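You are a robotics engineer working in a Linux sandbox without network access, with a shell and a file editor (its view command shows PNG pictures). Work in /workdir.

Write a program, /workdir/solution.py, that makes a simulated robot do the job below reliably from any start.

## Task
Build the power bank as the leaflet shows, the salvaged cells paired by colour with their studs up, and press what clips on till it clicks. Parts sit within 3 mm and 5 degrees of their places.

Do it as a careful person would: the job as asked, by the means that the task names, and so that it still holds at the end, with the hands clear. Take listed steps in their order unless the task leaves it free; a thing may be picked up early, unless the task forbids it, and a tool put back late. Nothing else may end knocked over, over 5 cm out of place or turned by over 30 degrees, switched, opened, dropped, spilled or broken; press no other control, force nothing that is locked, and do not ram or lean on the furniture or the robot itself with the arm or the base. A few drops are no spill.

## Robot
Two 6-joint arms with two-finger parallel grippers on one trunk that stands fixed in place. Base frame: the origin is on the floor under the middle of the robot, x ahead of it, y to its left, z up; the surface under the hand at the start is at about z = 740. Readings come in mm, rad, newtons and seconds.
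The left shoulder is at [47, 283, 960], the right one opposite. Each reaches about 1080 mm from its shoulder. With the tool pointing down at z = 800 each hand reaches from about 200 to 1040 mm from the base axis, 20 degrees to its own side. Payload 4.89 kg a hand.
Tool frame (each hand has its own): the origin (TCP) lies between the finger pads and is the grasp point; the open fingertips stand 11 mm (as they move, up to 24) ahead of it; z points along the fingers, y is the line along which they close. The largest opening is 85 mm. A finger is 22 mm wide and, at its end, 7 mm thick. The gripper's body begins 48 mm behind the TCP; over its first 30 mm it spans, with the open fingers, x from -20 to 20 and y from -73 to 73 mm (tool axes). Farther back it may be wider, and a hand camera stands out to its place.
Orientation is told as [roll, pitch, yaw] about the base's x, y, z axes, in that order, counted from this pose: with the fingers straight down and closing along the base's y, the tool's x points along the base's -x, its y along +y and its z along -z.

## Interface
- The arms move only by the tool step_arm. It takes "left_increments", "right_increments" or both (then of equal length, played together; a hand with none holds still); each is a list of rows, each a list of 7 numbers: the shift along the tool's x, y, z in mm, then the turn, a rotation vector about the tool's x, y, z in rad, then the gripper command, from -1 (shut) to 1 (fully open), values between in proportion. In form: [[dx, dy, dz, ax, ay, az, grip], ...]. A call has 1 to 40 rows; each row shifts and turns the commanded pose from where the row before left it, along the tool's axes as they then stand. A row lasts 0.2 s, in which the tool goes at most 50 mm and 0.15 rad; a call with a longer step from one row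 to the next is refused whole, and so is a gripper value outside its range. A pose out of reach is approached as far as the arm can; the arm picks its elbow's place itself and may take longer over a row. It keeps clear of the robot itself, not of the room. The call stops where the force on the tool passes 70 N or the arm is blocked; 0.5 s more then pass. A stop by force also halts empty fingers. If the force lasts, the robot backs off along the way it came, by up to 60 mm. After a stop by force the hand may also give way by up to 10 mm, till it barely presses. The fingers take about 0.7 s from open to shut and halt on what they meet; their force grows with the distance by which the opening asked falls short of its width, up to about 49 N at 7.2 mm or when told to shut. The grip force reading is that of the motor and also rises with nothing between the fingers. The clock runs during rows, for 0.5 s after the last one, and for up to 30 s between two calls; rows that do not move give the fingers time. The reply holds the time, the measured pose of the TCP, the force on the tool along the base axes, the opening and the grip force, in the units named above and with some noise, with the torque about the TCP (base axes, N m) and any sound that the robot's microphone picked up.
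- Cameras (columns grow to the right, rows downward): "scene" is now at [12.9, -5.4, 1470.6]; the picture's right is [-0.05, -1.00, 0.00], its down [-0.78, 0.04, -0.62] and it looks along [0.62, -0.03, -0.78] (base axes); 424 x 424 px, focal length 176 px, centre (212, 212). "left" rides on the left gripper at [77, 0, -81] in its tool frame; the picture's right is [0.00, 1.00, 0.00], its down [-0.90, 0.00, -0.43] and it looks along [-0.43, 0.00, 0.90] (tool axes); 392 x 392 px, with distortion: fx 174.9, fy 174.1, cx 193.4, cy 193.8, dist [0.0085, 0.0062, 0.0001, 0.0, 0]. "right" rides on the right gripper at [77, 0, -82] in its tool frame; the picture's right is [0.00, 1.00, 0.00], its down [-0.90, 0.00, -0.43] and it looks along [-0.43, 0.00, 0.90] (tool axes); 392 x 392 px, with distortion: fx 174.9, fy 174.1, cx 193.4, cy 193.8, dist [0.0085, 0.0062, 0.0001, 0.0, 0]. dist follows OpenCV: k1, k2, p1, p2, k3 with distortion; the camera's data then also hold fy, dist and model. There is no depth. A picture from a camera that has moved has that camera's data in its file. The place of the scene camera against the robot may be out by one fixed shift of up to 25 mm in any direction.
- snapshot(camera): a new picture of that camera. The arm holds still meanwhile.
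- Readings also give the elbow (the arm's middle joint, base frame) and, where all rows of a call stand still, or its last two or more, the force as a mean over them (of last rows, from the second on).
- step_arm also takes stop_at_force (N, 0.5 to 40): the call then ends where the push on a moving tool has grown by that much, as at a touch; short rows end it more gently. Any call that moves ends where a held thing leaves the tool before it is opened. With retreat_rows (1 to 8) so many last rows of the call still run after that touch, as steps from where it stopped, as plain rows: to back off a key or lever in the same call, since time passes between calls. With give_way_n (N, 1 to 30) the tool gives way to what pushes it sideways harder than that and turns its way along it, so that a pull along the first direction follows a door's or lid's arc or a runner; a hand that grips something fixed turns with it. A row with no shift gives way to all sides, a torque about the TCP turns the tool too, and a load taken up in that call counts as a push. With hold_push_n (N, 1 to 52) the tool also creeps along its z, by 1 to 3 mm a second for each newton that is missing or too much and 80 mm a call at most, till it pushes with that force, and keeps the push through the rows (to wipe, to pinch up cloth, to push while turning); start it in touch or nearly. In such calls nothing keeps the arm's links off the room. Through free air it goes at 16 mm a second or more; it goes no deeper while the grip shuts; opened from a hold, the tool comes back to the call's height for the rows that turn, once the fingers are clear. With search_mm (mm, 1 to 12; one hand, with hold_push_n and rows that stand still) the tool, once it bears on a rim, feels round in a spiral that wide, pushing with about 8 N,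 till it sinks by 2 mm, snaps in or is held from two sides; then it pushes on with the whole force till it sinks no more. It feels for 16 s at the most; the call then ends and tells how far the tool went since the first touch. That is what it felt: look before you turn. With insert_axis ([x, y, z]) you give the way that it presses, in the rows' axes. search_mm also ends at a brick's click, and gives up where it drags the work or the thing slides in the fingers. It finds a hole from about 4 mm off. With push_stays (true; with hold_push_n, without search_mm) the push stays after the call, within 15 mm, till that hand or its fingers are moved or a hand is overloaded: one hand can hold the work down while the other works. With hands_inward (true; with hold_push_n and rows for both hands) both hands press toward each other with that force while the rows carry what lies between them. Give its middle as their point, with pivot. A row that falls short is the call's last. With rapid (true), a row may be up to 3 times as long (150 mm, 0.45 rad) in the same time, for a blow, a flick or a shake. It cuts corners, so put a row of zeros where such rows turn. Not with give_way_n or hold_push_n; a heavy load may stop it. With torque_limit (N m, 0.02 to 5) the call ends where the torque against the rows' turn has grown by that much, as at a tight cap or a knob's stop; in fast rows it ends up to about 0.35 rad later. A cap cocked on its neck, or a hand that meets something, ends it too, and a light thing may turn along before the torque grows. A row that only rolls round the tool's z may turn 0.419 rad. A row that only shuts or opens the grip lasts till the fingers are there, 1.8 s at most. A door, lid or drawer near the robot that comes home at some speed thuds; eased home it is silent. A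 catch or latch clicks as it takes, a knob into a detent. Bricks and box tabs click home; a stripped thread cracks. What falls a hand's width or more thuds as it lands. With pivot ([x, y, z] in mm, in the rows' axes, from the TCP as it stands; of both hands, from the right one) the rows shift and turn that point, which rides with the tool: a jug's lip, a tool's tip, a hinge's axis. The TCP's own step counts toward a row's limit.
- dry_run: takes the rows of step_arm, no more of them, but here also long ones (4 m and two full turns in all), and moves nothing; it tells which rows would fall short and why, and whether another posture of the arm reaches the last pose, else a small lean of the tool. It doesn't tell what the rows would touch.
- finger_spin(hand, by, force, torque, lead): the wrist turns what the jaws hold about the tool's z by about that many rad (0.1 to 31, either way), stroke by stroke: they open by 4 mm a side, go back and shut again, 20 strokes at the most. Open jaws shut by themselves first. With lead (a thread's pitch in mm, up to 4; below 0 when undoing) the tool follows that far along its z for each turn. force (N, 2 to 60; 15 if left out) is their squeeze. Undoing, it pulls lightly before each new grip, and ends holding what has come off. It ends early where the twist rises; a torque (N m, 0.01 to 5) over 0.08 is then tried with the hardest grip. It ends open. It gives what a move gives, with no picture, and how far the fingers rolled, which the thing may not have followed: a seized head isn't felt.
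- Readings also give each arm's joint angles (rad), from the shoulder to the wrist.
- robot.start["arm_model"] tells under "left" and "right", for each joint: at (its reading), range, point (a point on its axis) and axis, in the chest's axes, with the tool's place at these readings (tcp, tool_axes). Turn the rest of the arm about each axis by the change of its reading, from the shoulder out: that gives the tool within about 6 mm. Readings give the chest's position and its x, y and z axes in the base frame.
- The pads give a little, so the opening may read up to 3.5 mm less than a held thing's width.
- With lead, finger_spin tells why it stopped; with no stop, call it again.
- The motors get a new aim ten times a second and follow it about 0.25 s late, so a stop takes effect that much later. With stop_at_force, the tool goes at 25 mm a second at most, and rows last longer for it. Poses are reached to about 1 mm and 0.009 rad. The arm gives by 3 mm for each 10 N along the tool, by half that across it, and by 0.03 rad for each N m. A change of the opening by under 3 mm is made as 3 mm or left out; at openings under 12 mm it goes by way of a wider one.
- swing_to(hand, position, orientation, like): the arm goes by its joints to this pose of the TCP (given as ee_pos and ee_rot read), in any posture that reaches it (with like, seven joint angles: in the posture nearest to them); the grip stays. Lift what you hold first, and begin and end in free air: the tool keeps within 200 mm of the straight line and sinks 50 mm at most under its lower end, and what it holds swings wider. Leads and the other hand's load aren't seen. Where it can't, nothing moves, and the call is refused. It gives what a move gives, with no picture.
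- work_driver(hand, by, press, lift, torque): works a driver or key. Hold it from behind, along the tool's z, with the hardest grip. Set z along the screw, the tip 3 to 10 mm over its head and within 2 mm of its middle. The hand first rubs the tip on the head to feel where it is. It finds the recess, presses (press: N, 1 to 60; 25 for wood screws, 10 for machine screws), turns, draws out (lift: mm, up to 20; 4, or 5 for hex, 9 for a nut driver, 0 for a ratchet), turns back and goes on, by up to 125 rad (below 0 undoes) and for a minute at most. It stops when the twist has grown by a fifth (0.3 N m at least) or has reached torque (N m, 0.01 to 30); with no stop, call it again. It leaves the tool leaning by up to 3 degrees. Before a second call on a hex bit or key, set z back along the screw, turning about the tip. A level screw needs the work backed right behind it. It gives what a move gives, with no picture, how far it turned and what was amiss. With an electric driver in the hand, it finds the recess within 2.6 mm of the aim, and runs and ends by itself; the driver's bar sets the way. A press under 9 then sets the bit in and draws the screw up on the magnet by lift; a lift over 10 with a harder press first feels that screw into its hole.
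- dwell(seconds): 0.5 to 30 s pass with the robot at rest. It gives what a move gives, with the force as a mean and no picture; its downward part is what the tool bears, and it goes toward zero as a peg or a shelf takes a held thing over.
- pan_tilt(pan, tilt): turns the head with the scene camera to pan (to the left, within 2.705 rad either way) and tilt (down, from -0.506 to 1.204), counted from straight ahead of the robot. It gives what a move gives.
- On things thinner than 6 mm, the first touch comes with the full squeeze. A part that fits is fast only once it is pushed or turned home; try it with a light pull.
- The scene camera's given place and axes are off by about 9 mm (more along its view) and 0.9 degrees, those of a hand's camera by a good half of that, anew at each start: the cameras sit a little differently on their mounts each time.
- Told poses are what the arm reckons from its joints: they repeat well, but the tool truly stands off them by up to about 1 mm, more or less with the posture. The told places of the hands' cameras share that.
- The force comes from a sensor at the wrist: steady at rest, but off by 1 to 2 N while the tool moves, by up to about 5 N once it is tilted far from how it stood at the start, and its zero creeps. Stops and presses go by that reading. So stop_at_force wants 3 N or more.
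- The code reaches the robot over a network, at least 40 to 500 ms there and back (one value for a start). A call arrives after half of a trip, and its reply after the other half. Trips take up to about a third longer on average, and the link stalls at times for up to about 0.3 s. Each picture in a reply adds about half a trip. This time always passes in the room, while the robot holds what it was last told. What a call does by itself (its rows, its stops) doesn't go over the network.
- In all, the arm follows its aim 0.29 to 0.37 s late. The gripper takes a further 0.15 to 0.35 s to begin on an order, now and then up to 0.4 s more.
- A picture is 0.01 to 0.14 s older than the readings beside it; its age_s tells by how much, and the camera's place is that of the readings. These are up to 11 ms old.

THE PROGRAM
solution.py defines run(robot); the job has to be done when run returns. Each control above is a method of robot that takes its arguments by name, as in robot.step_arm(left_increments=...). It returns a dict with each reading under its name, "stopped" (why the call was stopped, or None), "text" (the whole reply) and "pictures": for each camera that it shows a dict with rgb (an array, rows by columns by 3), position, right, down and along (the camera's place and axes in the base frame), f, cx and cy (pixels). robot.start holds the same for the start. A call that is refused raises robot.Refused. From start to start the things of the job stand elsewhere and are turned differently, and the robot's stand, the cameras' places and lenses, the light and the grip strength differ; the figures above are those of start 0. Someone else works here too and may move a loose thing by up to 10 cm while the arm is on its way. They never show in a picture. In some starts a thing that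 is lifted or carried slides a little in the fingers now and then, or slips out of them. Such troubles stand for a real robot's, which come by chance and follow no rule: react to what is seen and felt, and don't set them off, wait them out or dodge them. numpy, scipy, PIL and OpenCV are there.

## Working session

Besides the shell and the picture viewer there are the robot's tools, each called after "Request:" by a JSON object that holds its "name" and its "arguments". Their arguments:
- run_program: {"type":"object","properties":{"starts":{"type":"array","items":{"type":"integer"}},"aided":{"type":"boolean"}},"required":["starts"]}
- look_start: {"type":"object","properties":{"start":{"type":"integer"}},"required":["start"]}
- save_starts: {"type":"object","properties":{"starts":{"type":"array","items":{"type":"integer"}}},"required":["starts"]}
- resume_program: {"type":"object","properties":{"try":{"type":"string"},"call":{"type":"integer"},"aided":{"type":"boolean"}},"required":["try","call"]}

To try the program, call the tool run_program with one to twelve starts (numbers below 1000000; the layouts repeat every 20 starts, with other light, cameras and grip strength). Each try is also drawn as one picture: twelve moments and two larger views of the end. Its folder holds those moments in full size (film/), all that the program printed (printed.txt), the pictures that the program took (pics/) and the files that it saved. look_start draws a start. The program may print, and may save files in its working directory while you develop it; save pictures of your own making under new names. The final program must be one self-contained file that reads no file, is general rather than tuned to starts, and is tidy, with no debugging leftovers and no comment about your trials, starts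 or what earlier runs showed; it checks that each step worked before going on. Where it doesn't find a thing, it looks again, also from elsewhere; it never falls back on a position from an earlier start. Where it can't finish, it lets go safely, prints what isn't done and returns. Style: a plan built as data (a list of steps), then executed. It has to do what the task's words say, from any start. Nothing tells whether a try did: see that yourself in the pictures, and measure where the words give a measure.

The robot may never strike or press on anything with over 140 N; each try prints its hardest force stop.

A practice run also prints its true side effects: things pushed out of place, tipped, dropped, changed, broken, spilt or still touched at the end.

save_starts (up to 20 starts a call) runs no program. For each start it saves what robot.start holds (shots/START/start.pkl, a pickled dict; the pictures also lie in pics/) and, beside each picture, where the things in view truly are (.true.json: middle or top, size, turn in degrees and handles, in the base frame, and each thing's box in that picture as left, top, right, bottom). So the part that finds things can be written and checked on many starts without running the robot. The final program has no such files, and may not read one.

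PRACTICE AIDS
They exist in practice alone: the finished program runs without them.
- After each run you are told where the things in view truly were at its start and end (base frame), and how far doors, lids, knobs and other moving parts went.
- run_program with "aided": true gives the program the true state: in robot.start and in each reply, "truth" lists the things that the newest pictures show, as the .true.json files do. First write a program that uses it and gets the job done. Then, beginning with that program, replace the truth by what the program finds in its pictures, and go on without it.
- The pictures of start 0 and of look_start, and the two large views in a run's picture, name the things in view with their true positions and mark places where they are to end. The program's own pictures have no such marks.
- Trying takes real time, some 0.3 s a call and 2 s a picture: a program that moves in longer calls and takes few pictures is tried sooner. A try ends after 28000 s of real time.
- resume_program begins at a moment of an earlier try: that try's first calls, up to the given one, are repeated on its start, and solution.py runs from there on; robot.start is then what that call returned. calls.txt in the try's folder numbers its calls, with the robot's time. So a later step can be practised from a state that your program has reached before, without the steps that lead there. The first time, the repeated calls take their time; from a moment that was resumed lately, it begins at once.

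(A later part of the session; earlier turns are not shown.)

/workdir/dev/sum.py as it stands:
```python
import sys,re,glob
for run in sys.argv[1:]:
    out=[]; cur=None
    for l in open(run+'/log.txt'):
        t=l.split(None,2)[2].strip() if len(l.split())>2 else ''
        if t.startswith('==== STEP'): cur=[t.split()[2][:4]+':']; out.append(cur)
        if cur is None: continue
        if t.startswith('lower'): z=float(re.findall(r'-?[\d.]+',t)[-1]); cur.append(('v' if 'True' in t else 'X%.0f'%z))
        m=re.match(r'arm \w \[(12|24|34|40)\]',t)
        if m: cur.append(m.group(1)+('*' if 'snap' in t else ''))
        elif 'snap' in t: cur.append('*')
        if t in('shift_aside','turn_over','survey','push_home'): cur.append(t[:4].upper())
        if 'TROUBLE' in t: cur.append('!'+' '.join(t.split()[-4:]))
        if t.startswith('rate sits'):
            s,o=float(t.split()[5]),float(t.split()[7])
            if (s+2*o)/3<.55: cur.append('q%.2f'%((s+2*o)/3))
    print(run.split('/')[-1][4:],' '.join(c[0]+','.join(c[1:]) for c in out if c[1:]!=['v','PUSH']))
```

Request:
{"name": "run_program", "arguments": {"starts": [6,7,9,11,12,13,14,15,16,17,18,19], "aided": true}}

```text
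start 6: the program ran to its end; ended at 929 s after 487 calls; force stops 0; side effects: none; picture: runs/021_start6/film.png
truly, at the start (base frame, mm): green round cell middle [576.0, 280.0, 778.0], turned -15.0 degrees; green round cell middle [709.0, 206.0, 778.0], turned -14.0 degrees; pink round cell middle [656.0, 366.0, 778.0], turned -4.0 degrees; pink round cell middle [600.0, 160.0, 778.0], turned -14.0 degrees; blue round cell middle [740.0, 266.0, 778.0], turned 28.0 degrees; blue round cell middle [648.0, 174.0, 778.0], turned -118.0 degrees; white contact plate middle [763.0, 134.0, 751.0], turned 111.0 degrees; blue power board middle [653.0, -56.0, 755.0], turned -50.0 degrees; red fuse link middle [440.0, 142.0, 744.0], turned 148.0 degrees; orange power bank cover middle [670.0, -253.0, 775.0], turned 92.0 degrees; charge display middle [502.0, -166.0, 750.0], turned 1.0 degrees; green power button middle [702.0, 133.0, 751.0], turned 78.0 degrees; white torch lens middle [796.0, -152.0, 753.0], turned -168.0 degrees; black carrying handle middle [729.0, -44.0, 752.0], turned 130.0 degrees; black barrel plug middle [458.0, -454.0, 745.0], turned -90.0 degrees; black barrel plug middle [458.0, -506.0, 745.0], turned -90.0 degrees
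truly, at the end (base frame, mm): orange power bank cover middle [650.0, 47.0, 798.0], turned -90.0 degrees; charge display middle [637.0, 81.0, 837.0], turned -89.0 degrees; green power button middle [637.0, 41.0, 837.0], turned 51.0 degrees; white torch lens middle [636.0, 7.0, 841.0], turned -150.0 degrees; black carrying handle middle [667.0, 47.0, 843.0], turned 91.0 degrees; black barrel plug middle [458.0, -506.0, 745.0], turned -90.0 degrees; black barrel plug middle [458.0, -454.0, 745.0], turned -90.0 degrees; black lead middle [352.0, -480.0, 742.0]; blue slim plug middle [457.0, -570.0, 744.0], turned -90.0 degrees; blue lead middle [352.0, -596.0, 742.0]; blue wide plug middle [458.0, -622.0, 744.0], turned -90.0 degrees; red slim plug middle [457.0, -686.0, 744.0], turned -90.0 degrees
handle: the right hand finds no clear way
The power bank is built.

start 7: the program ran to its end; ended at 925 s after 515 calls; force stops 0; side effects: none; picture: runs/021_start7/film.png
truly, at the start (base frame, mm): green round cell middle [593.0, 332.0, 778.0], turned -159.0 degrees; green round cell middle [653.0, 211.0, 778.0], turned 9.0 degrees; pink round cell middle [619.0, 370.0, 778.0], turned -90.0 degrees; pink round cell middle [595.0, 295.0, 778.0], turned 93.0 degrees; blue round cell middle [667.0, 339.0, 778.0], turned -147.0 degrees; blue round cell middle [614.0, 215.0, 778.0], turned -115.0 degrees; white contact plate middle [767.0, 383.0, 751.0], turned 52.0 degrees; blue power board middle [501.0, -45.0, 752.0], turned -144.0 degrees; red fuse link middle [535.0, 280.0, 750.0], turned 149.0 degrees; orange power bank cover middle [751.0, -49.0, 775.0], turned -106.0 degrees; charge display middle [571.0, -12.0, 750.0], turned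 -138.0 degrees; green power button middle [758.0, 313.0, 751.0], turned 142.0 degrees; white torch lens middle [559.0, -211.0, 753.0], turned 25.0 degrees; black carrying handle middle [668.0, -172.0, 752.0], turned 69.0 degrees; power bank base middle [649.0, 100.0, 757.0], turned -90.0 degrees; black barrel plug middle [458.0, -404.0, 745.0], turned -90.0 degrees
truly, at the end (base frame, mm): orange power bank cover middle [652.0, 101.0, 798.0], turned -91.0 degrees; charge display middle [639.0, 135.0, 837.0], turned -91.0 degrees; green power button middle [639.0, 95.0, 837.0], turned 145.0 degrees; white torch lens middle [638.0, 61.0, 839.0], turned 21.0 degrees; black carrying handle middle [669.0, 101.0, 843.0], turned 89.0 degrees; black barrel plug middle [458.0, -456.0, 745.0], turned -90.0 degrees; blue slim plug middle [457.0, -520.0, 744.0], turned -90.0 degrees; black barrel plug middle [458.0, -404.0, 745.0], turned -90.0 degrees; blue wide plug middle [458.0, -572.0, 744.0], turned -90.0 degrees; black lead middle [352.0, -430.0, 742.0]; blue lead middle [352.0, -546.0, 742.0]; red slim plug middle [457.0, -636.0, 744.0], turned -90.0 degrees
green cell: the green cell slipped out of the fingers
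board: the board slipped out of the fingers
The power bank is built.

start 9: the program ran to its end; ended at 926 s after 483 calls; force stops 0; side effects: none; picture: runs/021_start9/film.png
truly, at the start (base frame, mm): green round cell middle [509.0, 215.0, 778.0], turned -90.0 degrees; green round cell middle [700.0, 196.0, 778.0], turned -150.0 degrees; pink round cell middle [532.0, 279.0, 778.0], turned -90.0 degrees; pink round cell middle [509.0, 160.0, 778.0], turned -90.0 degrees; blue round cell middle [710.0, 254.0, 778.0], turned -105.0 degrees; blue round cell middle [599.0, 100.0, 778.0], turned 78.0 degrees; white contact plate middle [693.0, 323.0, 751.0], turned -180.0 degrees; blue power board middle [460.0, -286.0, 755.0], turned -124.0 degrees; red fuse link middle [442.0, 164.0, 748.0], turned -146.0 degrees; orange power bank cover middle [685.0, -298.0, 775.0], turned 53.0 degrees; charge display middle [553.0, -266.0, 750.0], turned 66.0 degrees; green power button middle [694.0, 126.0, 751.0], turned -9.0 degrees; white torch lens middle [628.0, -162.0, 753.0], turned -159.0 degrees; black carrying handle middle [687.0, -204.0, 752.0], turned -4.0 degrees; power bank base middle [599.0, 0.0, 757.0], turned -90.0 degrees; leaflet middle [868.0, 0.0, 879.0], turned -90.0 degrees
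truly, at the end (base frame, mm): orange power bank cover middle [602.0, -1.0, 798.0], turned -90.0 degrees; black carrying handle middle [619.0, -1.0, 843.0], turned 90.0 degrees; black barrel plug middle [408.0, -504.0, 745.0], turned -90.0 degrees; black barrel plug middle [408.0, -556.0, 745.0], turned -90.0 degrees; blue slim plug middle [407.0, -620.0, 744.0], turned -90.0 degrees; black lead middle [302.0, -530.0, 742.0]; blue wide plug middle [408.0, -672.0, 744.0], turned -90.0 degrees; blue lead middle [302.0, -646.0, 742.0]; red slim plug middle [407.0, -736.0, 744.0], turned -90.0 degrees
The power bank is built.

start 11: the program ran to its end; ended at 993 s after 553 calls; force stops 0; side effects: none; picture: runs/021_start11/film.png
truly, at the start (base frame, mm): green round cell middle [509.0, 215.0, 778.0], turned -90.0 degrees; green round cell middle [683.0, 89.0, 778.0], turned 55.0 degrees; pink round cell middle [617.0, 259.0, 778.0], turned 37.0 degrees; pink round cell middle [523.0, 124.0, 778.0], turned -79.0 degrees; blue round cell middle [665.0, 221.0, 778.0], turned 2.0 degrees; blue round cell middle [609.0, 120.0, 778.0], turned -176.0 degrees; white contact plate middle [705.0, -46.0, 751.0], turned 171.0 degrees; blue power board middle [459.0, -128.0, 752.0], turned 162.0 degrees; red fuse link middle [485.0, 271.0, 750.0], turned -165.0 degrees; orange power bank cover middle [736.0, -263.0, 775.0], turned -178.0 degrees; charge display middle [694.0, -126.0, 750.0], turned 17.0 degrees; green power button middle [660.0, 290.0, 751.0], turned -84.0 degrees; white torch lens middle [457.0, -58.0, 753.0], turned 33.0 degrees; black carrying handle middle [458.0, -227.0, 752.0], turned -156.0 degrees; power bank base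 middle [599.0, 0.0, 757.0], turned -90.0 degrees; beige work board middle [709.0, 0.0, 747.0], turned -90.0 degrees
truly, at the end (base frame, mm): orange power bank cover middle [602.0, 2.0, 798.0], turned -89.0 degrees; charge display middle [588.0, 36.0, 837.0], turned -89.0 degrees; green power button middle [589.0, -4.0, 837.0], turned -115.0 degrees; white torch lens middle [590.0, -38.0, 839.0], turned 26.0 degrees; black carrying handle middle [619.0, 2.0, 843.0], turned 91.0 degrees; black barrel plug middle [408.0, -504.0, 745.0], turned -90.0 degrees; black barrel plug middle [408.0, -556.0, 745.0], turned -90.0 degrees; blue slim plug middle [407.0, -620.0, 744.0], turned -90.0 degrees; black lead middle [302.0, -530.0, 742.0]; blue wide plug middle [408.0, -672.0, 744.0], turned -90.0 degrees; blue lead middle [302.0, -646.0, 742.0]; red slim plug middle [407.0, -736.0, 744.0], turned -90.0 degrees
The power bank is built.

start 12: the program ran to its end; ended at 888 s after 443 calls; force stops 0; side effects: none; picture: runs/021_start12/film.png
truly, at the start (base frame, mm): green round cell middle [583.0, 336.0, 778.0], turned -117.0 degrees; green round cell middle [641.0, 224.0, 778.0], turned 21.0 degrees; pink round cell middle [601.0, 387.0, 778.0], turned -10.0 degrees; pink round cell middle [559.0, 260.0, 778.0], turned -90.0 degrees; blue round cell middle [683.0, 344.0, 778.0], turned 150.0 degrees; blue round cell middle [598.0, 225.0, 778.0], turned 79.0 degrees; white contact plate middle [750.0, 248.0, 751.0], turned -25.0 degrees; blue power board middle [598.0, -194.0, 755.0], turned -78.0 degrees; red fuse link middle [514.0, 169.0, 750.0], turned -11.0 degrees; orange power bank cover middle [753.0, -209.0, 775.0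], turned -87.0 degrees; charge display middle [746.0, 29.0, 750.0], turned -130.0 degrees; green power button middle [764.0, 147.0, 751.0], turned -175.0 degrees; white torch lens middle [528.0, -156.0, 753.0], turned -90.0 degrees; black carrying handle middle [581.0, -110.0, 752.0], turned -5.0 degrees; black barrel plug middle [458.0, -404.0, 745.0], turned -90.0 degrees; black barrel plug middle [458.0, -456.0, 745.0], turned -90.0 degrees
truly, at the end (base frame, mm): orange power bank cover middle [652.0, 101.0, 798.0], turned -89.0 degrees; charge display middle [639.0, 134.0, 837.0], turned -89.0 degrees; green power button middle [639.0, 94.0, 837.0], turned -178.0 degrees; white torch lens middle [640.0, 60.0, 839.0], turned -81.0 degrees; black carrying handle middle [669.0, 101.0, 844.0], turned 91.0 degrees; black barrel plug middle [458.0, -456.0, 745.0], turned -90.0 degrees; blue slim plug middle [457.0, -520.0, 744.0], turned -90.0 degrees; black barrel plug middle [458.0, -404.0, 745.0], turned -90.0 degrees; blue wide plug middle [458.0, -572.0, 744.0], turned -90.0 degrees; black lead middle [352.0, -430.0, 742.0]; blue lead middle [352.0, -546.0, 742.0]; red slim plug middle [457.0, -636.0, 744.0], turned -90.0 degrees
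The power bank is built.

start 13: the program ran to its end; ended at 2475 s after 1082 calls; force stops 0; side effects: none; picture: runs/021_start13/film.png
truly, at the start (base frame, mm): green round cell middle [509.0, 215.0, 778.0], turned -90.0 degrees; green round cell middle [703.0, 119.0, 778.0], turned 159.0 degrees; pink round cell middle [557.0, 296.0, 778.0], turned 12.0 degrees; pink round cell middle [509.0, 160.0, 778.0], turned -90.0 degrees; blue round cell middle [603.0, 217.0, 778.0], turned -169.0 degrees; blue round cell middle [535.0, 91.0, 778.0], turned 95.0 degrees; white contact plate middle [630.0, 309.0, 751.0], turned 174.0 degrees; blue power board middle [435.0, -89.0, 752.0], turned -180.0 degrees; red fuse link middle [470.0, 7.0, 750.0], turned 69.0 degrees; orange power bank cover middle [596.0, -126.0, 775.0], turned -163.0 degrees; charge display middle [496.0, -99.0, 750.0], turned -87.0 degrees; green power button middle [677.0, 47.0, 751.0], turned 51.0 degrees; white torch lens middle [555.0, -302.0, 753.0], turned 103.0 degrees; black carrying handle middle [590.0, -237.0, 752.0], turned -19.0 degrees; power bank base middle [599.0, 0.0, 757.0], turned -90.0 degrees; beige work board middle [709.0, 0.0, 747.0], turned -90.0 degrees
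truly, at the end (base frame, mm): green round cell middle [586.0, 44.0, 781.0], turned -112.0 degrees; green round cell middle [613.0, 44.0, 781.0], turned 137.0 degrees; pink round cell middle [586.0, 17.0, 781.0], turned -33.0 degrees; pink round cell middle [613.0, 17.0, 781.0], turned -146.0 degrees; blue round cell middle [586.0, -10.0, 781.0], turned 173.0 degrees; blue round cell middle [613.0, -10.0, 781.0], turned 105.0 degrees; white contact plate middle [630.0, 309.0, 751.0], turned 174.0 degrees; blue power board middle [435.0, -89.0, 752.0], turned -180.0 degrees; red fuse link middle [470.0, 7.0, 750.0], turned 69.0 degrees; orange power bank cover middle [596.0, -126.0, 775.0], turned -163.0 degrees; charge display middle [496.0, -99.0, 750.0], turned -87.0 degrees; green power button middle [677.0, 47.0, 751.0], turned 51.0 degrees; white torch lens middle [555.0, -302.0, 753.0], turned 103.0 degrees; black carrying handle middle [590.0, -237.0, 752.0], turned -19.0 degrees; black barrel plug middle [408.0, -504.0, 745.0], turned -90.0 degrees; black barrel plug middle [408.0, -556.0, 745.0], turned -90.0 degrees
board: the board is not to be found
board: the board is not to be found
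board: the board is not to be found
board: the board is not to be found
board: the board is not to be found
board: the board is not to be found
board: the board is not to be found
Not done: board, plate, fuse, cover, display, button, lens, handle

start 14: the program ran to its end; ended at 927 s after 472 calls; force stops 0; side effects: none; picture: runs/021_start14/film.png
truly, at the start (base frame, mm): green round cell middle [509.0, 315.0, 778.0], turned -90.0 degrees; green round cell middle [716.0, 182.0, 778.0], turned -79.0 degrees; pink round cell middle [569.0, 370.0, 778.0], turned -90.0 degrees; pink round cell middle [552.0, 210.0, 778.0], turned -48.0 degrees; blue round cell middle [638.0, 281.0, 778.0], turned -109.0 degrees; blue round cell middle [605.0, 198.0, 778.0], turned 63.0 degrees; white contact plate middle [704.0, 245.0, 751.0], turned 93.0 degrees; blue power board middle [442.0, 13.0, 753.0], turned 176.0 degrees; red fuse link middle [466.0, 200.0, 750.0], turned 147.0 degrees; orange power bank cover middle [647.0, -72.0, 775.0], turned -176.0 degrees; charge display middle [718.0, 35.0, 750.0], turned -165.0 degrees; green power button middle [509.0, 204.0, 751.0], turned -142.0 degrees; white torch lens middle [573.0, -198.0, 753.0], turned -4.0 degrees; black carrying handle middle [479.0, -183.0, 752.0], turned -125.0 degrees; power bank base middle [599.0, 100.0, 757.0], turned -90.0 degrees; beige work board middle [709.0, 100.0, 747.0], turned -90.0 degrees
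truly, at the end (base frame, mm): orange power bank cover middle [602.0, 96.0, 798.0], turned -90.0 degrees; charge display middle [589.0, 131.0, 837.0], turned -91.0 degrees; green power button middle [589.0, 91.0, 837.0], turned -141.0 degrees; white torch lens middle [589.0, 57.0, 839.0], turned 22.0 degrees; black carrying handle middle [619.0, 96.0, 843.0], turned 90.0 degrees; black barrel plug middle [408.0, -456.0, 745.0], turned -90.0 degrees; blue slim plug middle [407.0, -520.0, 744.0], turned -90.0 degrees; black barrel plug middle [408.0, -404.0, 745.0], turned -90.0 degrees; blue wide plug middle [408.0, -572.0, 744.0], turned -90.0 degrees; black lead middle [302.0, -430.0, 742.0]; blue lead middle [302.0, -546.0, 742.0]; red slim plug middle [407.0, -636.0, 744.0], turned -90.0 degrees
The power bank is built.

start 15: the program ran to its end; ended at 963 s after 497 calls; force stops 0; side effects: none; picture: runs/021_start15/film.png
truly, at the start (base frame, mm): green round cell middle [546.0, 162.0, 778.0], turned -100.0 degrees; green round cell middle [618.0, 74.0, 778.0], turned 96.0 degrees; pink round cell middle [569.0, 220.0, 778.0], turned -90.0 degrees; pink round cell middle [509.0, 110.0, 778.0], turned -90.0 degrees; blue round cell middle [593.0, 174.0, 778.0], turned 12.0 degrees; blue round cell middle [569.0, 110.0, 778.0], turned -90.0 degrees; white contact plate middle [473.0, 271.0, 751.0], turned -88.0 degrees; blue power board middle [478.0, -271.0, 755.0], turned 180.0 degrees; orange power bank cover middle [728.0, -353.0, 775.0], turned 179.0 degrees; charge display middle [532.0, -156.0, 750.0], turned -17.0 degrees; green power button middle [716.0, 53.0, 751.0], turned -37.0 degrees; white torch lens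 middle [698.0, -147.0, 753.0], turned -43.0 degrees; black carrying handle middle [541.0, -343.0, 752.0], turned 30.0 degrees; power bank base middle [599.0, -50.0, 757.0], turned -90.0 degrees; beige work board middle [709.0, -50.0, 747.0], turned -90.0 degrees; leaflet middle [868.0, -50.0, 879.0], turned -90.0 degrees
truly, at the end (base frame, mm): orange power bank cover middle [601.0, -50.0, 798.0], turned -90.0 degrees; charge display middle [588.0, -16.0, 837.0], turned -89.0 degrees; green power button middle [589.0, -56.0, 837.0], turned -62.0 degrees; white torch lens middle [589.0, -90.0, 839.0], turned -10.0 degrees; black carrying handle middle [618.0, -50.0, 843.0], turned 90.0 degrees; black barrel plug middle [408.0, -554.0, 745.0], turned -90.0 degrees; black barrel plug middle [408.0, -606.0, 745.0], turned -90.0 degrees; black lead middle [302.0, -580.0, 742.0]; blue slim plug middle [407.0, -670.0, 744.0], turned -90.0 degrees; blue wide plug middle [408.0, -722.0, 744.0], turned -90.0 degrees; blue lead middle [302.0, -696.0, 742.0]; red slim plug middle [407.0, -786.0, 744.0], turned -90.0 degrees
button: the button is not between the fingers
The power bank is built.

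start 16: the program ran to its end; ended at 656 s after 393 calls; force stops 0; side effects: bank cover is still touched; picture: runs/021_start16/film.png
truly, at the start (base frame, mm): green round cell middle [509.0, 165.0, 778.0], turned -90.0 degrees; green round cell middle [695.0, 69.0, 778.0], turned 36.0 degrees; pink round cell middle [552.0, 248.0, 778.0], turned 3.0 degrees; pink round cell middle [529.0, 65.0, 778.0], turned -122.0 degrees; blue round cell middle [611.0, 151.0, 778.0], turned -124.0 degrees; blue round cell middle [569.0, 110.0, 778.0], turned -90.0 degrees; white contact plate middle [699.0, 228.0, 751.0], turned 66.0 degrees; blue power board middle [513.0, -328.0, 755.0], turned 21.0 degrees; red fuse link middle [466.0, 175.0, 750.0], turned -70.0 degrees; orange power bank cover middle [705.0, -343.0, 775.0], turned 155.0 degrees; charge display middle [610.0, -148.0, 750.0], turned 86.0 degrees; green power button middle [730.0, -23.0, 751.0], turned -118.0 degrees; white torch lens middle [444.0, -197.0, 751.0], turned 179.0 degrees; black carrying handle middle [701.0, -184.0, 752.0], turned -81.0 degrees; power bank base middle [599.0, -50.0, 757.0], turned -90.0 degrees; beige work board middle [709.0, -50.0, 747.0], turned -90.0 degrees
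truly, at the end (base frame, mm): green round cell middle [586.0, -5.0, 781.0], turned -95.0 degrees; green round cell middle [613.0, -5.0, 781.0], turned 34.0 degrees; pink round cell middle [587.0, -32.0, 781.0], turned -29.0 degrees; blue round cell middle [587.0, -59.0, 781.0], turned -146.0 degrees; white contact plate middle [600.0, -32.0, 814.0], turned -90.0 degrees; blue power board middle [600.0, -96.0, 789.0], turned -90.0 degrees; red fuse link middle [600.0, -79.0, 824.0], turned -90.0 degrees; orange power bank cover middle [478.0, -482.0, 1003.0], turned 178.0 degrees; charge display middle [610.0, -148.0, 750.0], turned 86.0 degrees; green power button middle [730.0, -23.0, 751.0], turned -118.0 degrees; white torch lens middle [444.0, -197.0, 751.0], turned 179.0 degrees; black carrying handle middle [701.0, -184.0, 752.0], turned -81.0 degrees; black barrel plug middle [408.0, -554.0, 745.0], turned -90.0 degrees; black barrel plug middle [408.0, -606.0, 745.0], turned -90.0 degrees; black lead middle [302.0, -580.0, 742.0]; blue slim plug middle [407.0, -670.0, 744.0], turned -90.0 degrees
board: the board does not go in
cover: the cover is not held as it should be
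cover: there is no room to lay the cover down
cover: there is no room to lay the cover down
cover: there is no room to lay the cover down
cover: there is no room to lay the cover down
cover: there is no room to lay the cover down
cover: there is no room to lay the cover down
there is no room to lay the cover down
Not done: cover, display, button, lens, handle

start 17: the program ran to its end; ended at 1003 s after 487 calls; force stops 0; side effects: none; picture: runs/021_start17/film.png
truly, at the start (base frame, mm): green round cell middle [559.0, 265.0, 778.0], turned -90.0 degrees; green round cell middle [703.0, 189.0, 778.0], turned -128.0 degrees; pink round cell middle [597.0, 325.0, 778.0], turned -136.0 degrees; pink round cell middle [559.0, 210.0, 778.0], turned -90.0 degrees; blue round cell middle [672.0, 305.0, 778.0], turned -141.0 degrees; blue round cell middle [654.0, 181.0, 778.0], turned 25.0 degrees; white contact plate middle [766.0, 145.0, 751.0], turned 92.0 degrees; blue power board middle [687.0, -245.0, 755.0], turned 178.0 degrees; red fuse link middle [503.0, 297.0, 750.0], turned -63.0 degrees; orange power bank cover middle [800.0, -244.0, 775.0], turned 27.0 degrees; charge display middle [571.0, -214.0, 750.0], turned -55.0 degrees; green power button middle [579.0, 137.0, 751.0], turned -115.0 degrees; white torch lens middle [781.0, 23.0, 753.0], turned -76.0 degrees; black carrying handle middle [682.0, -134.0, 752.0], turned -94.0 degrees; power bank base middle [649.0, 50.0, 757.0], turned -90.0 degrees; beige work board middle [759.0, 50.0, 747.0], turned -90.0 degrees
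truly, at the end (base frame, mm): orange power bank cover middle [653.0, 50.0, 798.0], turned -89.0 degrees; charge display middle [640.0, 84.0, 837.0], turned -89.0 degrees; green power button middle [640.0, 44.0, 837.0], turned -87.0 degrees; white torch lens middle [640.0, 10.0, 839.0], turned -99.0 degrees; black carrying handle middle [670.0, 50.0, 843.0], turned 91.0 degrees; black barrel plug middle [458.0, -506.0, 745.0], turned -90.0 degrees; black barrel plug middle [458.0, -454.0, 745.0], turned -90.0 degrees; black lead middle [352.0, -480.0, 742.0]; blue slim plug middle [457.0, -570.0, 744.0], turned -90.0 degrees; blue lead middle [352.0, -596.0, 742.0]; blue wide plug middle [458.0, -622.0, 744.0], turned -90.0 degrees; red slim plug middle [457.0, -686.0, 744.0], turned -90.0 degrees
handle: the handle slipped out of the fingers
The power bank is built.

start 18: the program ran to its end; ended at 1100 s after 567 calls; force stops 0; side effects: none; picture: runs/021_start18/film.png
truly, at the start (base frame, mm): green round cell middle [562.0, 269.0, 778.0], turned 78.0 degrees; green round cell middle [688.0, 106.0, 778.0], turned -14.0 degrees; pink round cell middle [629.0, 331.0, 778.0], turned -139.0 degrees; pink round cell middle [579.0, 175.0, 778.0], turned 148.0 degrees; blue round cell middle [654.0, 230.0, 778.0], turned 105.0 degrees; blue round cell middle [614.0, 198.0, 778.0], turned -86.0 degrees; white contact plate middle [755.0, 314.0, 751.0], turned 10.0 degrees; blue power board middle [733.0, -76.0, 755.0], turned -60.0 degrees; red fuse link middle [508.0, 205.0, 750.0], turned 5.0 degrees; orange power bank cover middle [769.0, -276.0, 775.0], turned 157.0 degrees; charge display middle [507.0, -272.0, 750.0],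 turned 59.0 degrees; green power button middle [434.0, -22.0, 745.0], turned -138.0 degrees; white torch lens middle [710.0, -124.0, 753.0], turned -154.0 degrees; black carrying handle middle [624.0, -252.0, 752.0], turned 79.0 degrees; power bank base middle [649.0, 0.0, 757.0], turned -90.0 degrees; beige work board middle [759.0, 0.0, 747.0], turned -90.0 degrees
truly, at the end (base frame, mm): orange power bank cover middle [653.0, 0.0, 798.0], turned -89.0 degrees; charge display middle [639.0, 34.0, 837.0], turned -89.0 degrees; green power button middle [640.0, -6.0, 837.0], turned -139.0 degrees; white torch lens middle [640.0, -40.0, 839.0], turned -123.0 degrees; black carrying handle middle [670.0, 1.0, 843.0], turned 91.0 degrees; black barrel plug middle [458.0, -504.0, 745.0], turned -90.0 degrees; black barrel plug middle [458.0, -556.0, 745.0], turned -90.0 degrees; black lead middle [352.0, -530.0, 742.0]; blue slim plug middle [457.0, -620.0, 744.0], turned -90.0 degrees; blue lead middle [352.0, -646.0, 742.0]; blue wide plug middle [458.0, -672.0, 744.0], turned -90.0 degrees; red slim plug middle [457.0, -736.0, 744.0], turned -90.0 degrees
pink cell: the pink cell slipped out of the fingers
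pink cell: the pink cell slipped out of the fingers
pink cell: the pink cell is not held as it should be
handle: the handle slipped out of the fingers
The power bank is built.

start 19: the program ran to its end; ended at 1095 s after 526 calls; force stops 0; side effects: none; picture: runs/021_start19/film.png
truly, at the start (base frame, mm): green round cell middle [509.0, 215.0, 778.0], turned -90.0 degrees; green round cell middle [593.0, 147.0, 778.0], turned 64.0 degrees; pink round cell middle [569.0, 270.0, 778.0], turned -90.0 degrees; pink round cell middle [509.0, 160.0, 778.0], turned -90.0 degrees; blue round cell middle [586.0, 207.0, 778.0], turned -179.0 degrees; blue round cell middle [533.0, 98.0, 778.0], turned 134.0 degrees; white contact plate middle [718.0, 268.0, 751.0], turned 7.0 degrees; blue power board middle [454.0, -184.0, 752.0], turned -159.0 degrees; red fuse link middle [459.0, 181.0, 750.0], turned 175.0 degrees; orange power bank cover middle [668.0, -221.0, 775.0], turned 10.0 degrees; charge display middle [583.0, -116.0, 750.0], turned -11.0 degrees; green power button middle [716.0, 153.0, 751.0], turned 62.0 degrees; white torch lens middle [495.0, -269.0, 753.0], turned -61.0 degrees; black carrying handle middle [734.0, -86.0, 752.0], turned 78.0 degrees; power bank base middle [599.0, 0.0, 757.0], turned -90.0 degrees; beige work board middle [709.0, 0.0, 747.0], turned -90.0 degrees
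truly, at the end (base frame, mm): orange power bank cover middle [601.0, -3.0, 798.0], turned -90.0 degrees; charge display middle [588.0, 31.0, 837.0], turned -90.0 degrees; green power button middle [588.0, -9.0, 837.0], turned 66.0 degrees; white torch lens middle [588.0, -43.0, 839.0], turned -29.0 degrees; black carrying handle middle [618.0, -3.0, 843.0], turned 90.0 degrees; black barrel plug middle [408.0, -504.0, 745.0], turned -90.0 degrees; black barrel plug middle [408.0, -556.0, 745.0], turned -90.0 degrees; black lead middle [302.0, -530.0, 742.0]; blue slim plug middle [407.0, -620.0, 744.0], turned -90.0 degrees; blue wide plug middle [408.0, -672.0, 744.0], turned -90.0 degrees; blue lead middle [302.0, -646.0, 742.0]; red slim plug middle [407.0, -736.0, 744.0], turned -90.0 degrees
cover: the cover slipped out of the fingers
The power bank is built.
```

```bash
cd /workdir; python3 dev/sum.py runs/021_* | cut -c1-420; awk '/STEP lens/{c++} /STEP handle/{c=0} c>=1' runs/021_start6/log.txt | cut -c1-200
```

```text
start11 blue:SURV,v,PUSH boar:SHIF,v,12,24,34*,q0.53 plat:v,12,24 fuse:*,v cove:v,12,24* disp:v,12,24* butt:v,12,24* lens:SURV,v,12* hand:v,12*
start12 boar:12,24*,v plat:v,12,24 fuse:v,12* cove:v,12,24* disp:v,12,24,34* butt:v,12,24* lens:v,12,24,34* hand:v,12*
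start13 blue:SURV,v,PUSH boar:SURV,SURV,SURV,!not to be found boar:SURV,SURV,SURV,SURV,!not to be found boar:SURV,SURV,SURV,SURV,!not to be found boar:SURV,SURV,SURV,SURV,!not to be found boar:SURV,SURV,SURV,SURV,!not to be found boar:SURV,SURV,SURV,SURV,!not to be found boar:SURV,SURV,SURV,SURV,!not to be found
start14 boar:SHIF,v,12,24* plat:v,12,24 fuse:v,12* cove:v,12,24* disp:v,12,24* butt:v,12,24,34* lens:v,12,24* hand:v,12,24*
start15 boar:v,12,24,34* plat:v,12,24 fuse:v,12* cove:12,24,v,12,24* disp:v,12,24* butt:!not between the fingers butt:SURV,v,12,24* lens:v,12* hand:v,12,24*
start16 boar:X12,X13,X12,X13,X12,X12,X12,X12,X12,X12,X12,X12,X12,!does not go in boar:v,12,24,34*,q0.54 plat:v,12,24 fuse:v,12* cove:!as it should be,!lay the cover down,!lay the cover down,!lay the cover down,!lay the cover down,!lay the cover down,!lay the cover down,!lay the cover down
start17 boar:v,12,24* plat:v,12,24 fuse:v,12* cove:SHIF,v,12,24* disp:v,12,24* butt:v,12,24,34* lens:v,12,24,34* hand:!out of the fingers hand:v,12*
start18 pink:!out of the fingers pink:!out of the fingers pink:SURV,!as it should be boar:v,12,24,34* plat:v,12,24 fuse:v,12* cove:12,24,v,12,24* disp:v,12,24,34* butt:v,12,24* lens:v,12,24* hand:!out of the fingers hand:v,12,24*
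start19 boar:SHIF,v,12,24,34* plat:v,12,24 fuse:v,12* cove:!out of the fingers cove:SURV,v,12,24* disp:SHIF,v,12,24* butt:v,12,24* lens:v,12,24* hand:v,12,24*
start6 boar:v,12,24,34* plat:v,12,24 fuse:v,12* cove:v,12,24* disp:v,12,24,34* butt:v,12,24* lens:v,12,24,34,40,*,v hand:!finds no clear way hand:v,12,24*
start7 gree:!out of the fingers boar:SHIF,!out of the fingers boar:v,12,24,34* plat:v,12,24 fuse:v,12* cove:v,12,24* disp:v,12,24,34,40* butt:v,12* lens:v,12,24* hand:v,12*
start9 boar:v,12,24,34* plat:v,12,24 fuse:SHIF,v,12,24* cove:v,12,24* disp:v,12,24,34* butt:v,12,24* lens:v,12,24* hand:v,12,24*
 718 #381 ==== STEP lens 12
 730 #386    rec lens 0.60/0.87 [(218, 0), (246, 90), (234, 180)]
 730 #386 examine lens 2 [ 796.3 -151.4  753.3] [ 0.  -0.  -5.8] [([796.0, -152.0, 753.0], -168.0, 0)]
 738 #390    fit locate_work 2 moved [0.3 1.  0.4] [ 0.  0. -0.]
 738 #390    rate locate_work merit 10935 share 0.79 outline 0.85 view 0.99
 738 #390 work r [651.3  50.  746. ][  0.    0.  -90.4] [([651.0, 50.0, 757.0], -90.0, 0)]
 738 #390 pick r [ 796.3 -151.4  773.2][ 0.  -0.  -5.8] 34
 747 #395    arm r [6] [796.5, -152.1, 773.0] F [-0.3, 0.8, -0.2] w 34.4 
 747 #396    fit pick 1 moved [ 1.1 -0.1  0.1] [-0.   0.  -0.3]
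 747 #396    rate pick merit 189 share 0.50 outline 0.94 view 1.00
 747 #396    fit pick 3 moved [0.1 0.  0.4] [ 0.  -0.  -0.6]
 750 #397 grip r 19.9 off [ 0.2  0.  -0.6][0.  0.2 0. ]
 750 #398    held lens truth-exp in tool [0.3 0.2 0.8] tilt 1 yaw -168.0 [-0.1  0.  -5.6]
 752 #399 insert r
 752 #399 line_up
 755 #401    held lens truth-exp in tool [-0.1 -0.5  1.2] tilt 1 yaw -133.0 [ 0.1 -0.2 29.4]
 755 #401    fit line_up 1 moved [0.1 0.3 0.3] [0. 0. 0.]
 755 #401    fit line_up 1 moved [-0.   0.2  1.2] [ 0.  0. -0.]
 755 #401    fit line_up 1 moved [0.1 0.2 0.1] [0. 0. 0.]
 755 #401    rate line_up merit 6743 share 0.73 outline 0.92 view 0.60
 758 #403    arm r [5] [638.7, 10.2, 860.2] F [-0.5, 0.9, 1.0] w 19.9 stopped in row 5 (right hand): force
 758 #403 lower True [0.5 0.1 1.8]
 762 #405    arm r [12] [638.7, 10.2, 860.1] F [-0.8, 1.0, 2.4] w 19.9 stopped in row 6 (right hand): force
 765 #406    arm r [24] [638.9, 10.1, 860.1] F [0.4, 1.6, 3.5] w 19.9 stopped in row 11 (right hand): force
 768 #407    arm r [34] [639.4, 10.5, 860.0] F [-0.6, 1.3, 5.3] w 19.9 stopped in row 14 (right hand): force
 771 #408    arm r [40] [639.8, 10.6, 859.2] F [1.4, 1.1, 4.5] w 19.9 stopped in row 9 (right hand): force
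 772 #409    arm r [] [638.9, 10.1, 862.7] F [0.4, 2.0, -4.5] w 19.9 heard: snap
 774 #410    arm r [] [637.8, 10.8, 866.2] F [0.0, 1.2, -0.4] w 19.9 heard: pop
 776 #412    arm r [5] [637.6, 11.3, 861.7] F [-0.5, 1.1, 0.8] w 19.9 stopped in row 3 (right hand): force
 776 #412 lower True [0.  0.2 3.3]
 779 #414 clicks 2
 779 #414 sits
 786 #418    fit locate_work 2 moved [-1.3 -2.2  0.4] [0.  0.  1.1]
 786 #418    rate locate_work merit 10041 share 0.74 outline 0.80 view 0.99
 786 #418 work r [650.1  48.  746. ][  0.    0.  -89.3] [([650.0, 47.0, 757.0], -89.0, 0)]
 786 #418    fit sits 2 moved [0.  1.7 2.5] [4.  2.2 0.7]
```

View /workdir/runs/021_start9/film.png

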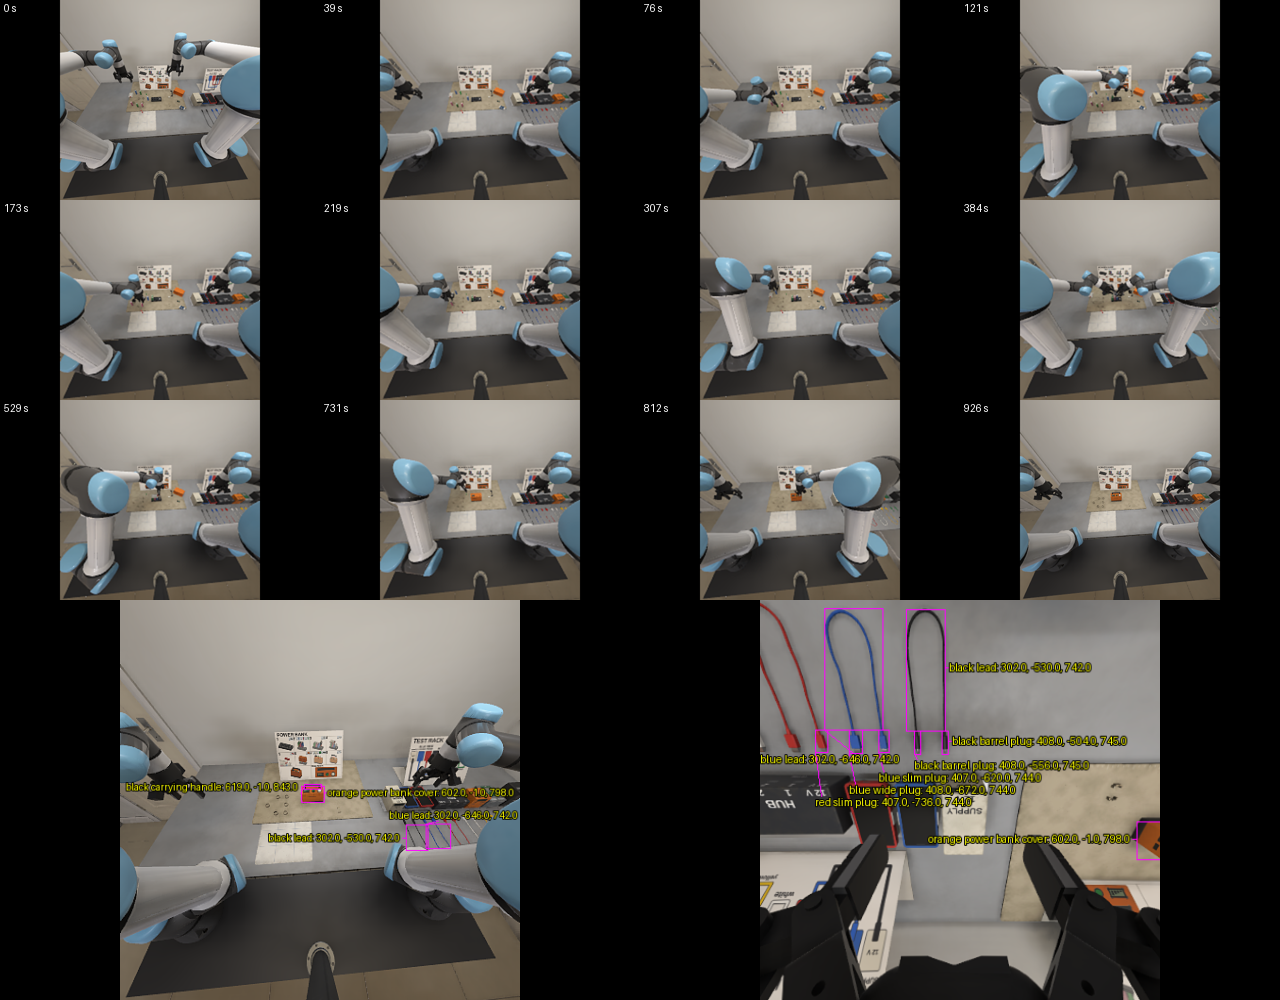

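```bash
cd /workdir && awk '/STEP board/{c++} c==1' runs/021_start16/log.txt | cut -c1-190 | grep -v "   arm" | head -42; echo; awk '/STEP cover/{c++} c==1' runs/021_start16/log.txt | cut -c1-190
```

```text
 315 #194 ==== STEP board 6
 326 #199    rec board 0.89/0.79 [(2516, 0), (1687, 180), (1206, 180)]
 326 #199 examine board 2 [ 514.3 -326.4  755. ] [  4.1 -90.   16.3] [([513.0, -328.0, 755.0], 21.0, 89)]
 326 #199 pick r [ 520.  -324.3  769.3][ 0.   0.  20.4] 58
 331 #202    fit pick 1 moved [-0.   0.4  0.2] [-0.   0.  -0.1]
 331 #202    rate pick merit 2434 share 0.82 outline 0.70 view 1.00
 331 #202    fit pick 3 moved [-0.   0.2 -0.1] [-0.   0.  -0.1]
 333 #203 grip r 44.0 off [ 0.2  0.  -0.2][ 0.  -0.3  0. ]
 333 #204    held board truth-exp in tool [ 1.4 -0.3 -0.2] tilt 89 yaw 26.0 [ -0.  -90.   20.3]
 335 #205 pass_on
 342 #208    held board truth-exp in tool [ 1.2  0.3 -0.3] tilt 44 yaw -89.0 [ -0.2 -45.2 -89.4]
 347 #210    held board truth-exp in tool [ 1.2  0.3 -0.3] tilt 44 yaw -89.0 [ -0.2 -45.2 -89.4]
 347 #210    fit pass_on 2 moved [0.1 0.2 0.8] [0.9 0.5 0.7]
 347 #210    rate pass_on merit 839 share 0.53 outline 0.76 view 1.00
 358 #215 grip l 12.0 off [-0.3  0.  -0.6][-0.   0.1 -0. ]
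 358 #216    held board truth-exp in tool [-0.3  0.2 -0.4] tilt 44 yaw -89.0 [ -0.8 -44.7 -88.3]
 358 #216    held board truth-exp in tool [ 1.2  0.3 -0.3] tilt 44 yaw -89.0 [ -0.2 -45.2 -89.4]
 365 #219 insert l
 365 #219 line_up
 368 #221    held board truth-exp in tool [0.1 0.6 0.5] tilt 1 yaw -90.0 [ -0.1   0.4 -90. ]
 368 #221    fit line_up 1 moved [-0.1 -0.4 -0.3] [-1.  -0.1  0. ]
 368 #221    fit line_up 1 moved [-0.1  1.7 -0.5] [ 0.5 -0.2 -0.1]
 368 #221    fit line_up 1 moved [-0.2  0.4  0. ] [-0.  -0.   0.1]
 368 #221    rate line_up merit 4847 share 0.58 outline 0.80 view 0.90
 371 #223 lower False [-0.3 -0.  12.4]
 376 #227 lower False [ 0.1 -0.1 12.6]
 381 #231 lower False [-0.  -0.  12.3]
 385 #235 lower False [-0.   0.3 12.6]
 393 #241 lower False [ 0.7  0.1 12.3]
 394 #242 line_up
 395 #244    held board truth-exp in tool [-0.3  1.2 -0.6] tilt 2 yaw -90.0 [  0.2  -0.1 -89.9]
 395 #244    fit line_up 1 moved [ 0.  -0.5  0.1] [-0.3  0.   0. ]
 395 #244    fit line_up 1 moved [0.1 0.2 0.3] [-1.9 -0.   0.1]
 395 #244    fit line_up 1 moved [ 0.2 -0.2  0. ] [-0. -0. -0.]
 395 #244    rate line_up merit 4843 share 0.57 outline 0.78 view 0.90
 400 #248 lower False [-0.6  0.1 12.5]
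 404 #251 lower False [-0.2 -0.2 12.5]
 411 #257 lower False [ 0.1 -0.  12.5]
 418 #263 lower False [-0.3 -0.5 12.3]
 424 #268 lower False [-0.3  0.2 12.3]
 428 #271 lower False [ 0.   0.1 12.4]
 431 #274 lower False [-0.2 -0.2 12.4]

 594 #367 ==== STEP cover 9
 606 #372    rec cover 0.92/0.96 [(11578, 0), (11130, 180), (10996, 180)]
 614 #376    rec cover 0.94/0.95 [(11489, 0), (11269, 180), (11051, 180)]
 614 #376 examine cover 4 [ 705.1 -342.7  775.2] [ 90.   -0.  155.2] [([705.0, -343.0, 775.0], 155.0, 90)]
 614 #376 pick r [ 659.8 -321.7  784.1][  0.    0.  -24.8] 85.0
 629 #382    arm r [6] [659.4, -322.1, 784.5] F [0.0, -0.5, 0.3] w 84.8 
 629 #383    fit pick 1 moved [-0.2  0.2  0.8] [-0.  0. -0.]
 629 #383    rate pick merit 8923 share 0.78 outline 0.92 view 0.92
 629 #383    fit pick 5 moved [-0.   0.   0.1] [ 0.  0. -0.]
 631 #384 grip r 72.4 off [-0.1  0.   0.2][0.  0.3 0. ]
 631 #385    held cover truth-exp in tool [-0.   0.   0.5] tilt 90 yaw 156.0 [ 90.2   0.1 155.3]
 633 #386 pass_on
 640 #389    held cover truth-exp in tool [ 1.7 -2.3  5.7] tilt 46 yaw -176.0 [  44.7   -0.4 -179.9]
 644 #391    held cover truth-exp in tool [ 1.7 -2.3  5.7] tilt 46 yaw -176.0 [  44.7   -0.4 -179.9]
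 644 #391    fit pass_on 2 moved [-1.   1.1 -1.1] [ 0.4 -1.1  0.9]
 644 #391    rate pass_on merit 5672 share 0.65 outline 0.47 view 0.87
 644 #391 !! TROUBLE in pass_on the cover is not held as it should be
 644 #391 free_hands
 648 #392 set_down
 648 #392 !! TROUBLE in set_down there is no room to lay the cover down
 648 #392 free_hands
 648 #392 set_down
 648 #392 !! TROUBLE in set_down there is no room to lay the cover down
 648 #392 free_hands
 648 #392 set_down
 648 #392 !! TROUBLE in set_down there is no room to lay the cover down
 648 #392 free_hands
 648 #392 set_down
 648 #392 !! TROUBLE in set_down there is no room to lay the cover down
 648 #392 free_hands
 648 #392 set_down
 648 #392 !! TROUBLE in set_down there is no room to lay the cover down
 648 #392 free_hands
 648 #392 set_down
 648 #392 !! TROUBLE in set_down there is no room to lay the cover down
 648 #392 free_hands
 648 #392 set_down
 648 #392 !! TROUBLE in set_down there is no room to lay the cover down
```

```bash
cd /workdir && grep -E "stock|examine.* (board|blue)|rec (board|blue)|STEP" runs/021_start13/log.txt | head -34 | cut -c1-330
```

```text
  66 #35 stock 13 cov(594,-124|69) pla(630,310|86) gre(702,120|70) pin(558,297|78) pin(509,160|58) blu(534,92|76) blu(448,-99|60) boa(421,251|51) han(589,-236|96) dis(495,-98|77) fus(469,8|71) but(676,48|87) len(556,-303|80)
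 110 #52 stock 14 cov(594,-124|69) pla(630,310|86) gre(702,120|70) pin(558,297|78) pin(509,160|58) blu(534,92|76) blu(448,-99|60) boa(421,251|51) han(589,-236|96) dis(495,-98|77) fus(469,8|71) but(676,48|87) len(556,-303|80) gre(508,215|48)
 124 #57 ==== STEP green cell 0
 171 #82 ==== STEP green cell 1
 217 #105 ==== STEP pink cell 2
 262 #128 ==== STEP pink cell 3
 319 #158 ==== STEP blue cell 4
 327 #162    rec blue cell 0.69/0.82 [(658, 0), (440, 180)]
 327 #162 examine blue cell 2 [534.8  91.8 778.2] [-0.  -0.  -4.4] [([603.0, 217.0, 778.0], -169.0, 0), ([535.0, 91.0, 778.0], 95.0, 0)]
 363 #181 ==== STEP blue cell 5
 376 #186    rec blue cell 0.01/0.45 [(9, 0), (6, 180)]
 384 #190    rec blue cell -0.01/0.35 [(-40, 0), (-185, 180)]
 384 #190 examine blue cell 0 [448.2 -99.  771.9] [-179.5    2.3   -2.1] [([603.0, 217.0, 778.0], -169.0, 0), ([613.0, -10.0, 781.0], 105.0, 0)]
 417 #208 stock 9 cov(594,-124|69) pla(630,310|86) boa(421,251|51) han(589,-236|96) dis(495,-98|77) fus(469,8|71) but(676,48|87) len(556,-303|80) blu(603,217|68)
 431 #213    rec blue cell 0.71/0.80 [(679, 0), (464, 180)]
 431 #213 examine blue cell 2 [602.8 217.6 778.2] [-0.  -0.  -9.6] [([603.0, 217.0, 778.0], -169.0, 0), ([613.0, -10.0, 781.0], 105.0, 0)]
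 471 #233 ==== STEP board 6
 480 #237    rec board -0.11/0.20 [(-299, 0), (-301, 179), (-308, 180)]
 488 #241    rec board -0.28/0.19 [(-473, 0), (-494, 180), (-540, 180)]
 488 #241 examine board 0 [421.8 251.9 748.3] [ -29.5   89.4 -120.3] [([435.0, -89.0, 752.0], -180.0, 88)]
 518 #258 stock 7 cov(594,-124|69) pla(630,310|86) han(589,-236|96) dis(495,-98|77) fus(469,8|71) but(676,48|87) len(556,-303|80)
 544 #268 stock 8 cov(594,-124|69) pla(630,310|86) han(589,-236|96) dis(495,-98|77) fus(469,8|71) but(676,48|87) len(556,-303|80) boa(899,-370|33)
 556 #270    rec board 0.27/0.14 [(488, 0), (487, 180), (147, 178)]
 556 #270    rec board 0.27/0.14 [(488, 0), (487, 180), (147, 178)]
 556 #270 examine board 0 [ 899.1 -370.5  750.5] [-179.7   86.   -92.2] [([435.0, -89.0, 752.0], -180.0, 88)]
 576 #280 stock 8 cov(595,-124|73) pla(629,310|87) boa(423,251|38) han(589,-236|96) dis(495,-97|81) fus(469,8|72) but(676,48|88) len(558,-304|74)
 598 #285    rec board -0.18/0.23 [(-368, 0), (-380, 180), (-441, 179)]
 606 #289    rec board -0.30/0.21 [(-493, 0), (-507, 180), (-525, 180)]
 606 #289 examine board 0 [423.4 251.3 748.4] [ -69.3   87.9 -153.5] [([435.0, -89.0, 752.0], -180.0, 88)]
 637 #306 stock 8 cov(595,-124|73) pla(629,310|87) han(589,-236|96) dis(495,-97|81) fus(469,8|72) but(676,48|88) len(558,-304|74) boa(898,-370|32)
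 649 #308    rec board 0.33/0.11 [(613, 0), (588, 179), (147, 178)]
 649 #308    rec board 0.33/0.11 [(613, 0), (588, 179), (147, 178)]
 649 #308 examine board 0 [ 898.8 -370.6  749.8] [-178.8   86.1  -91.8] [([435.0, -89.0, 752.0], -180.0, 88)]
 686 #326 stock 8 cov(595,-124|73) pla(629,310|87) han(589,-236|96) dis(495,-97|81) fus(469,8|72) but(676,48|88) len(558,-304|74) boa(615,321|31)
```

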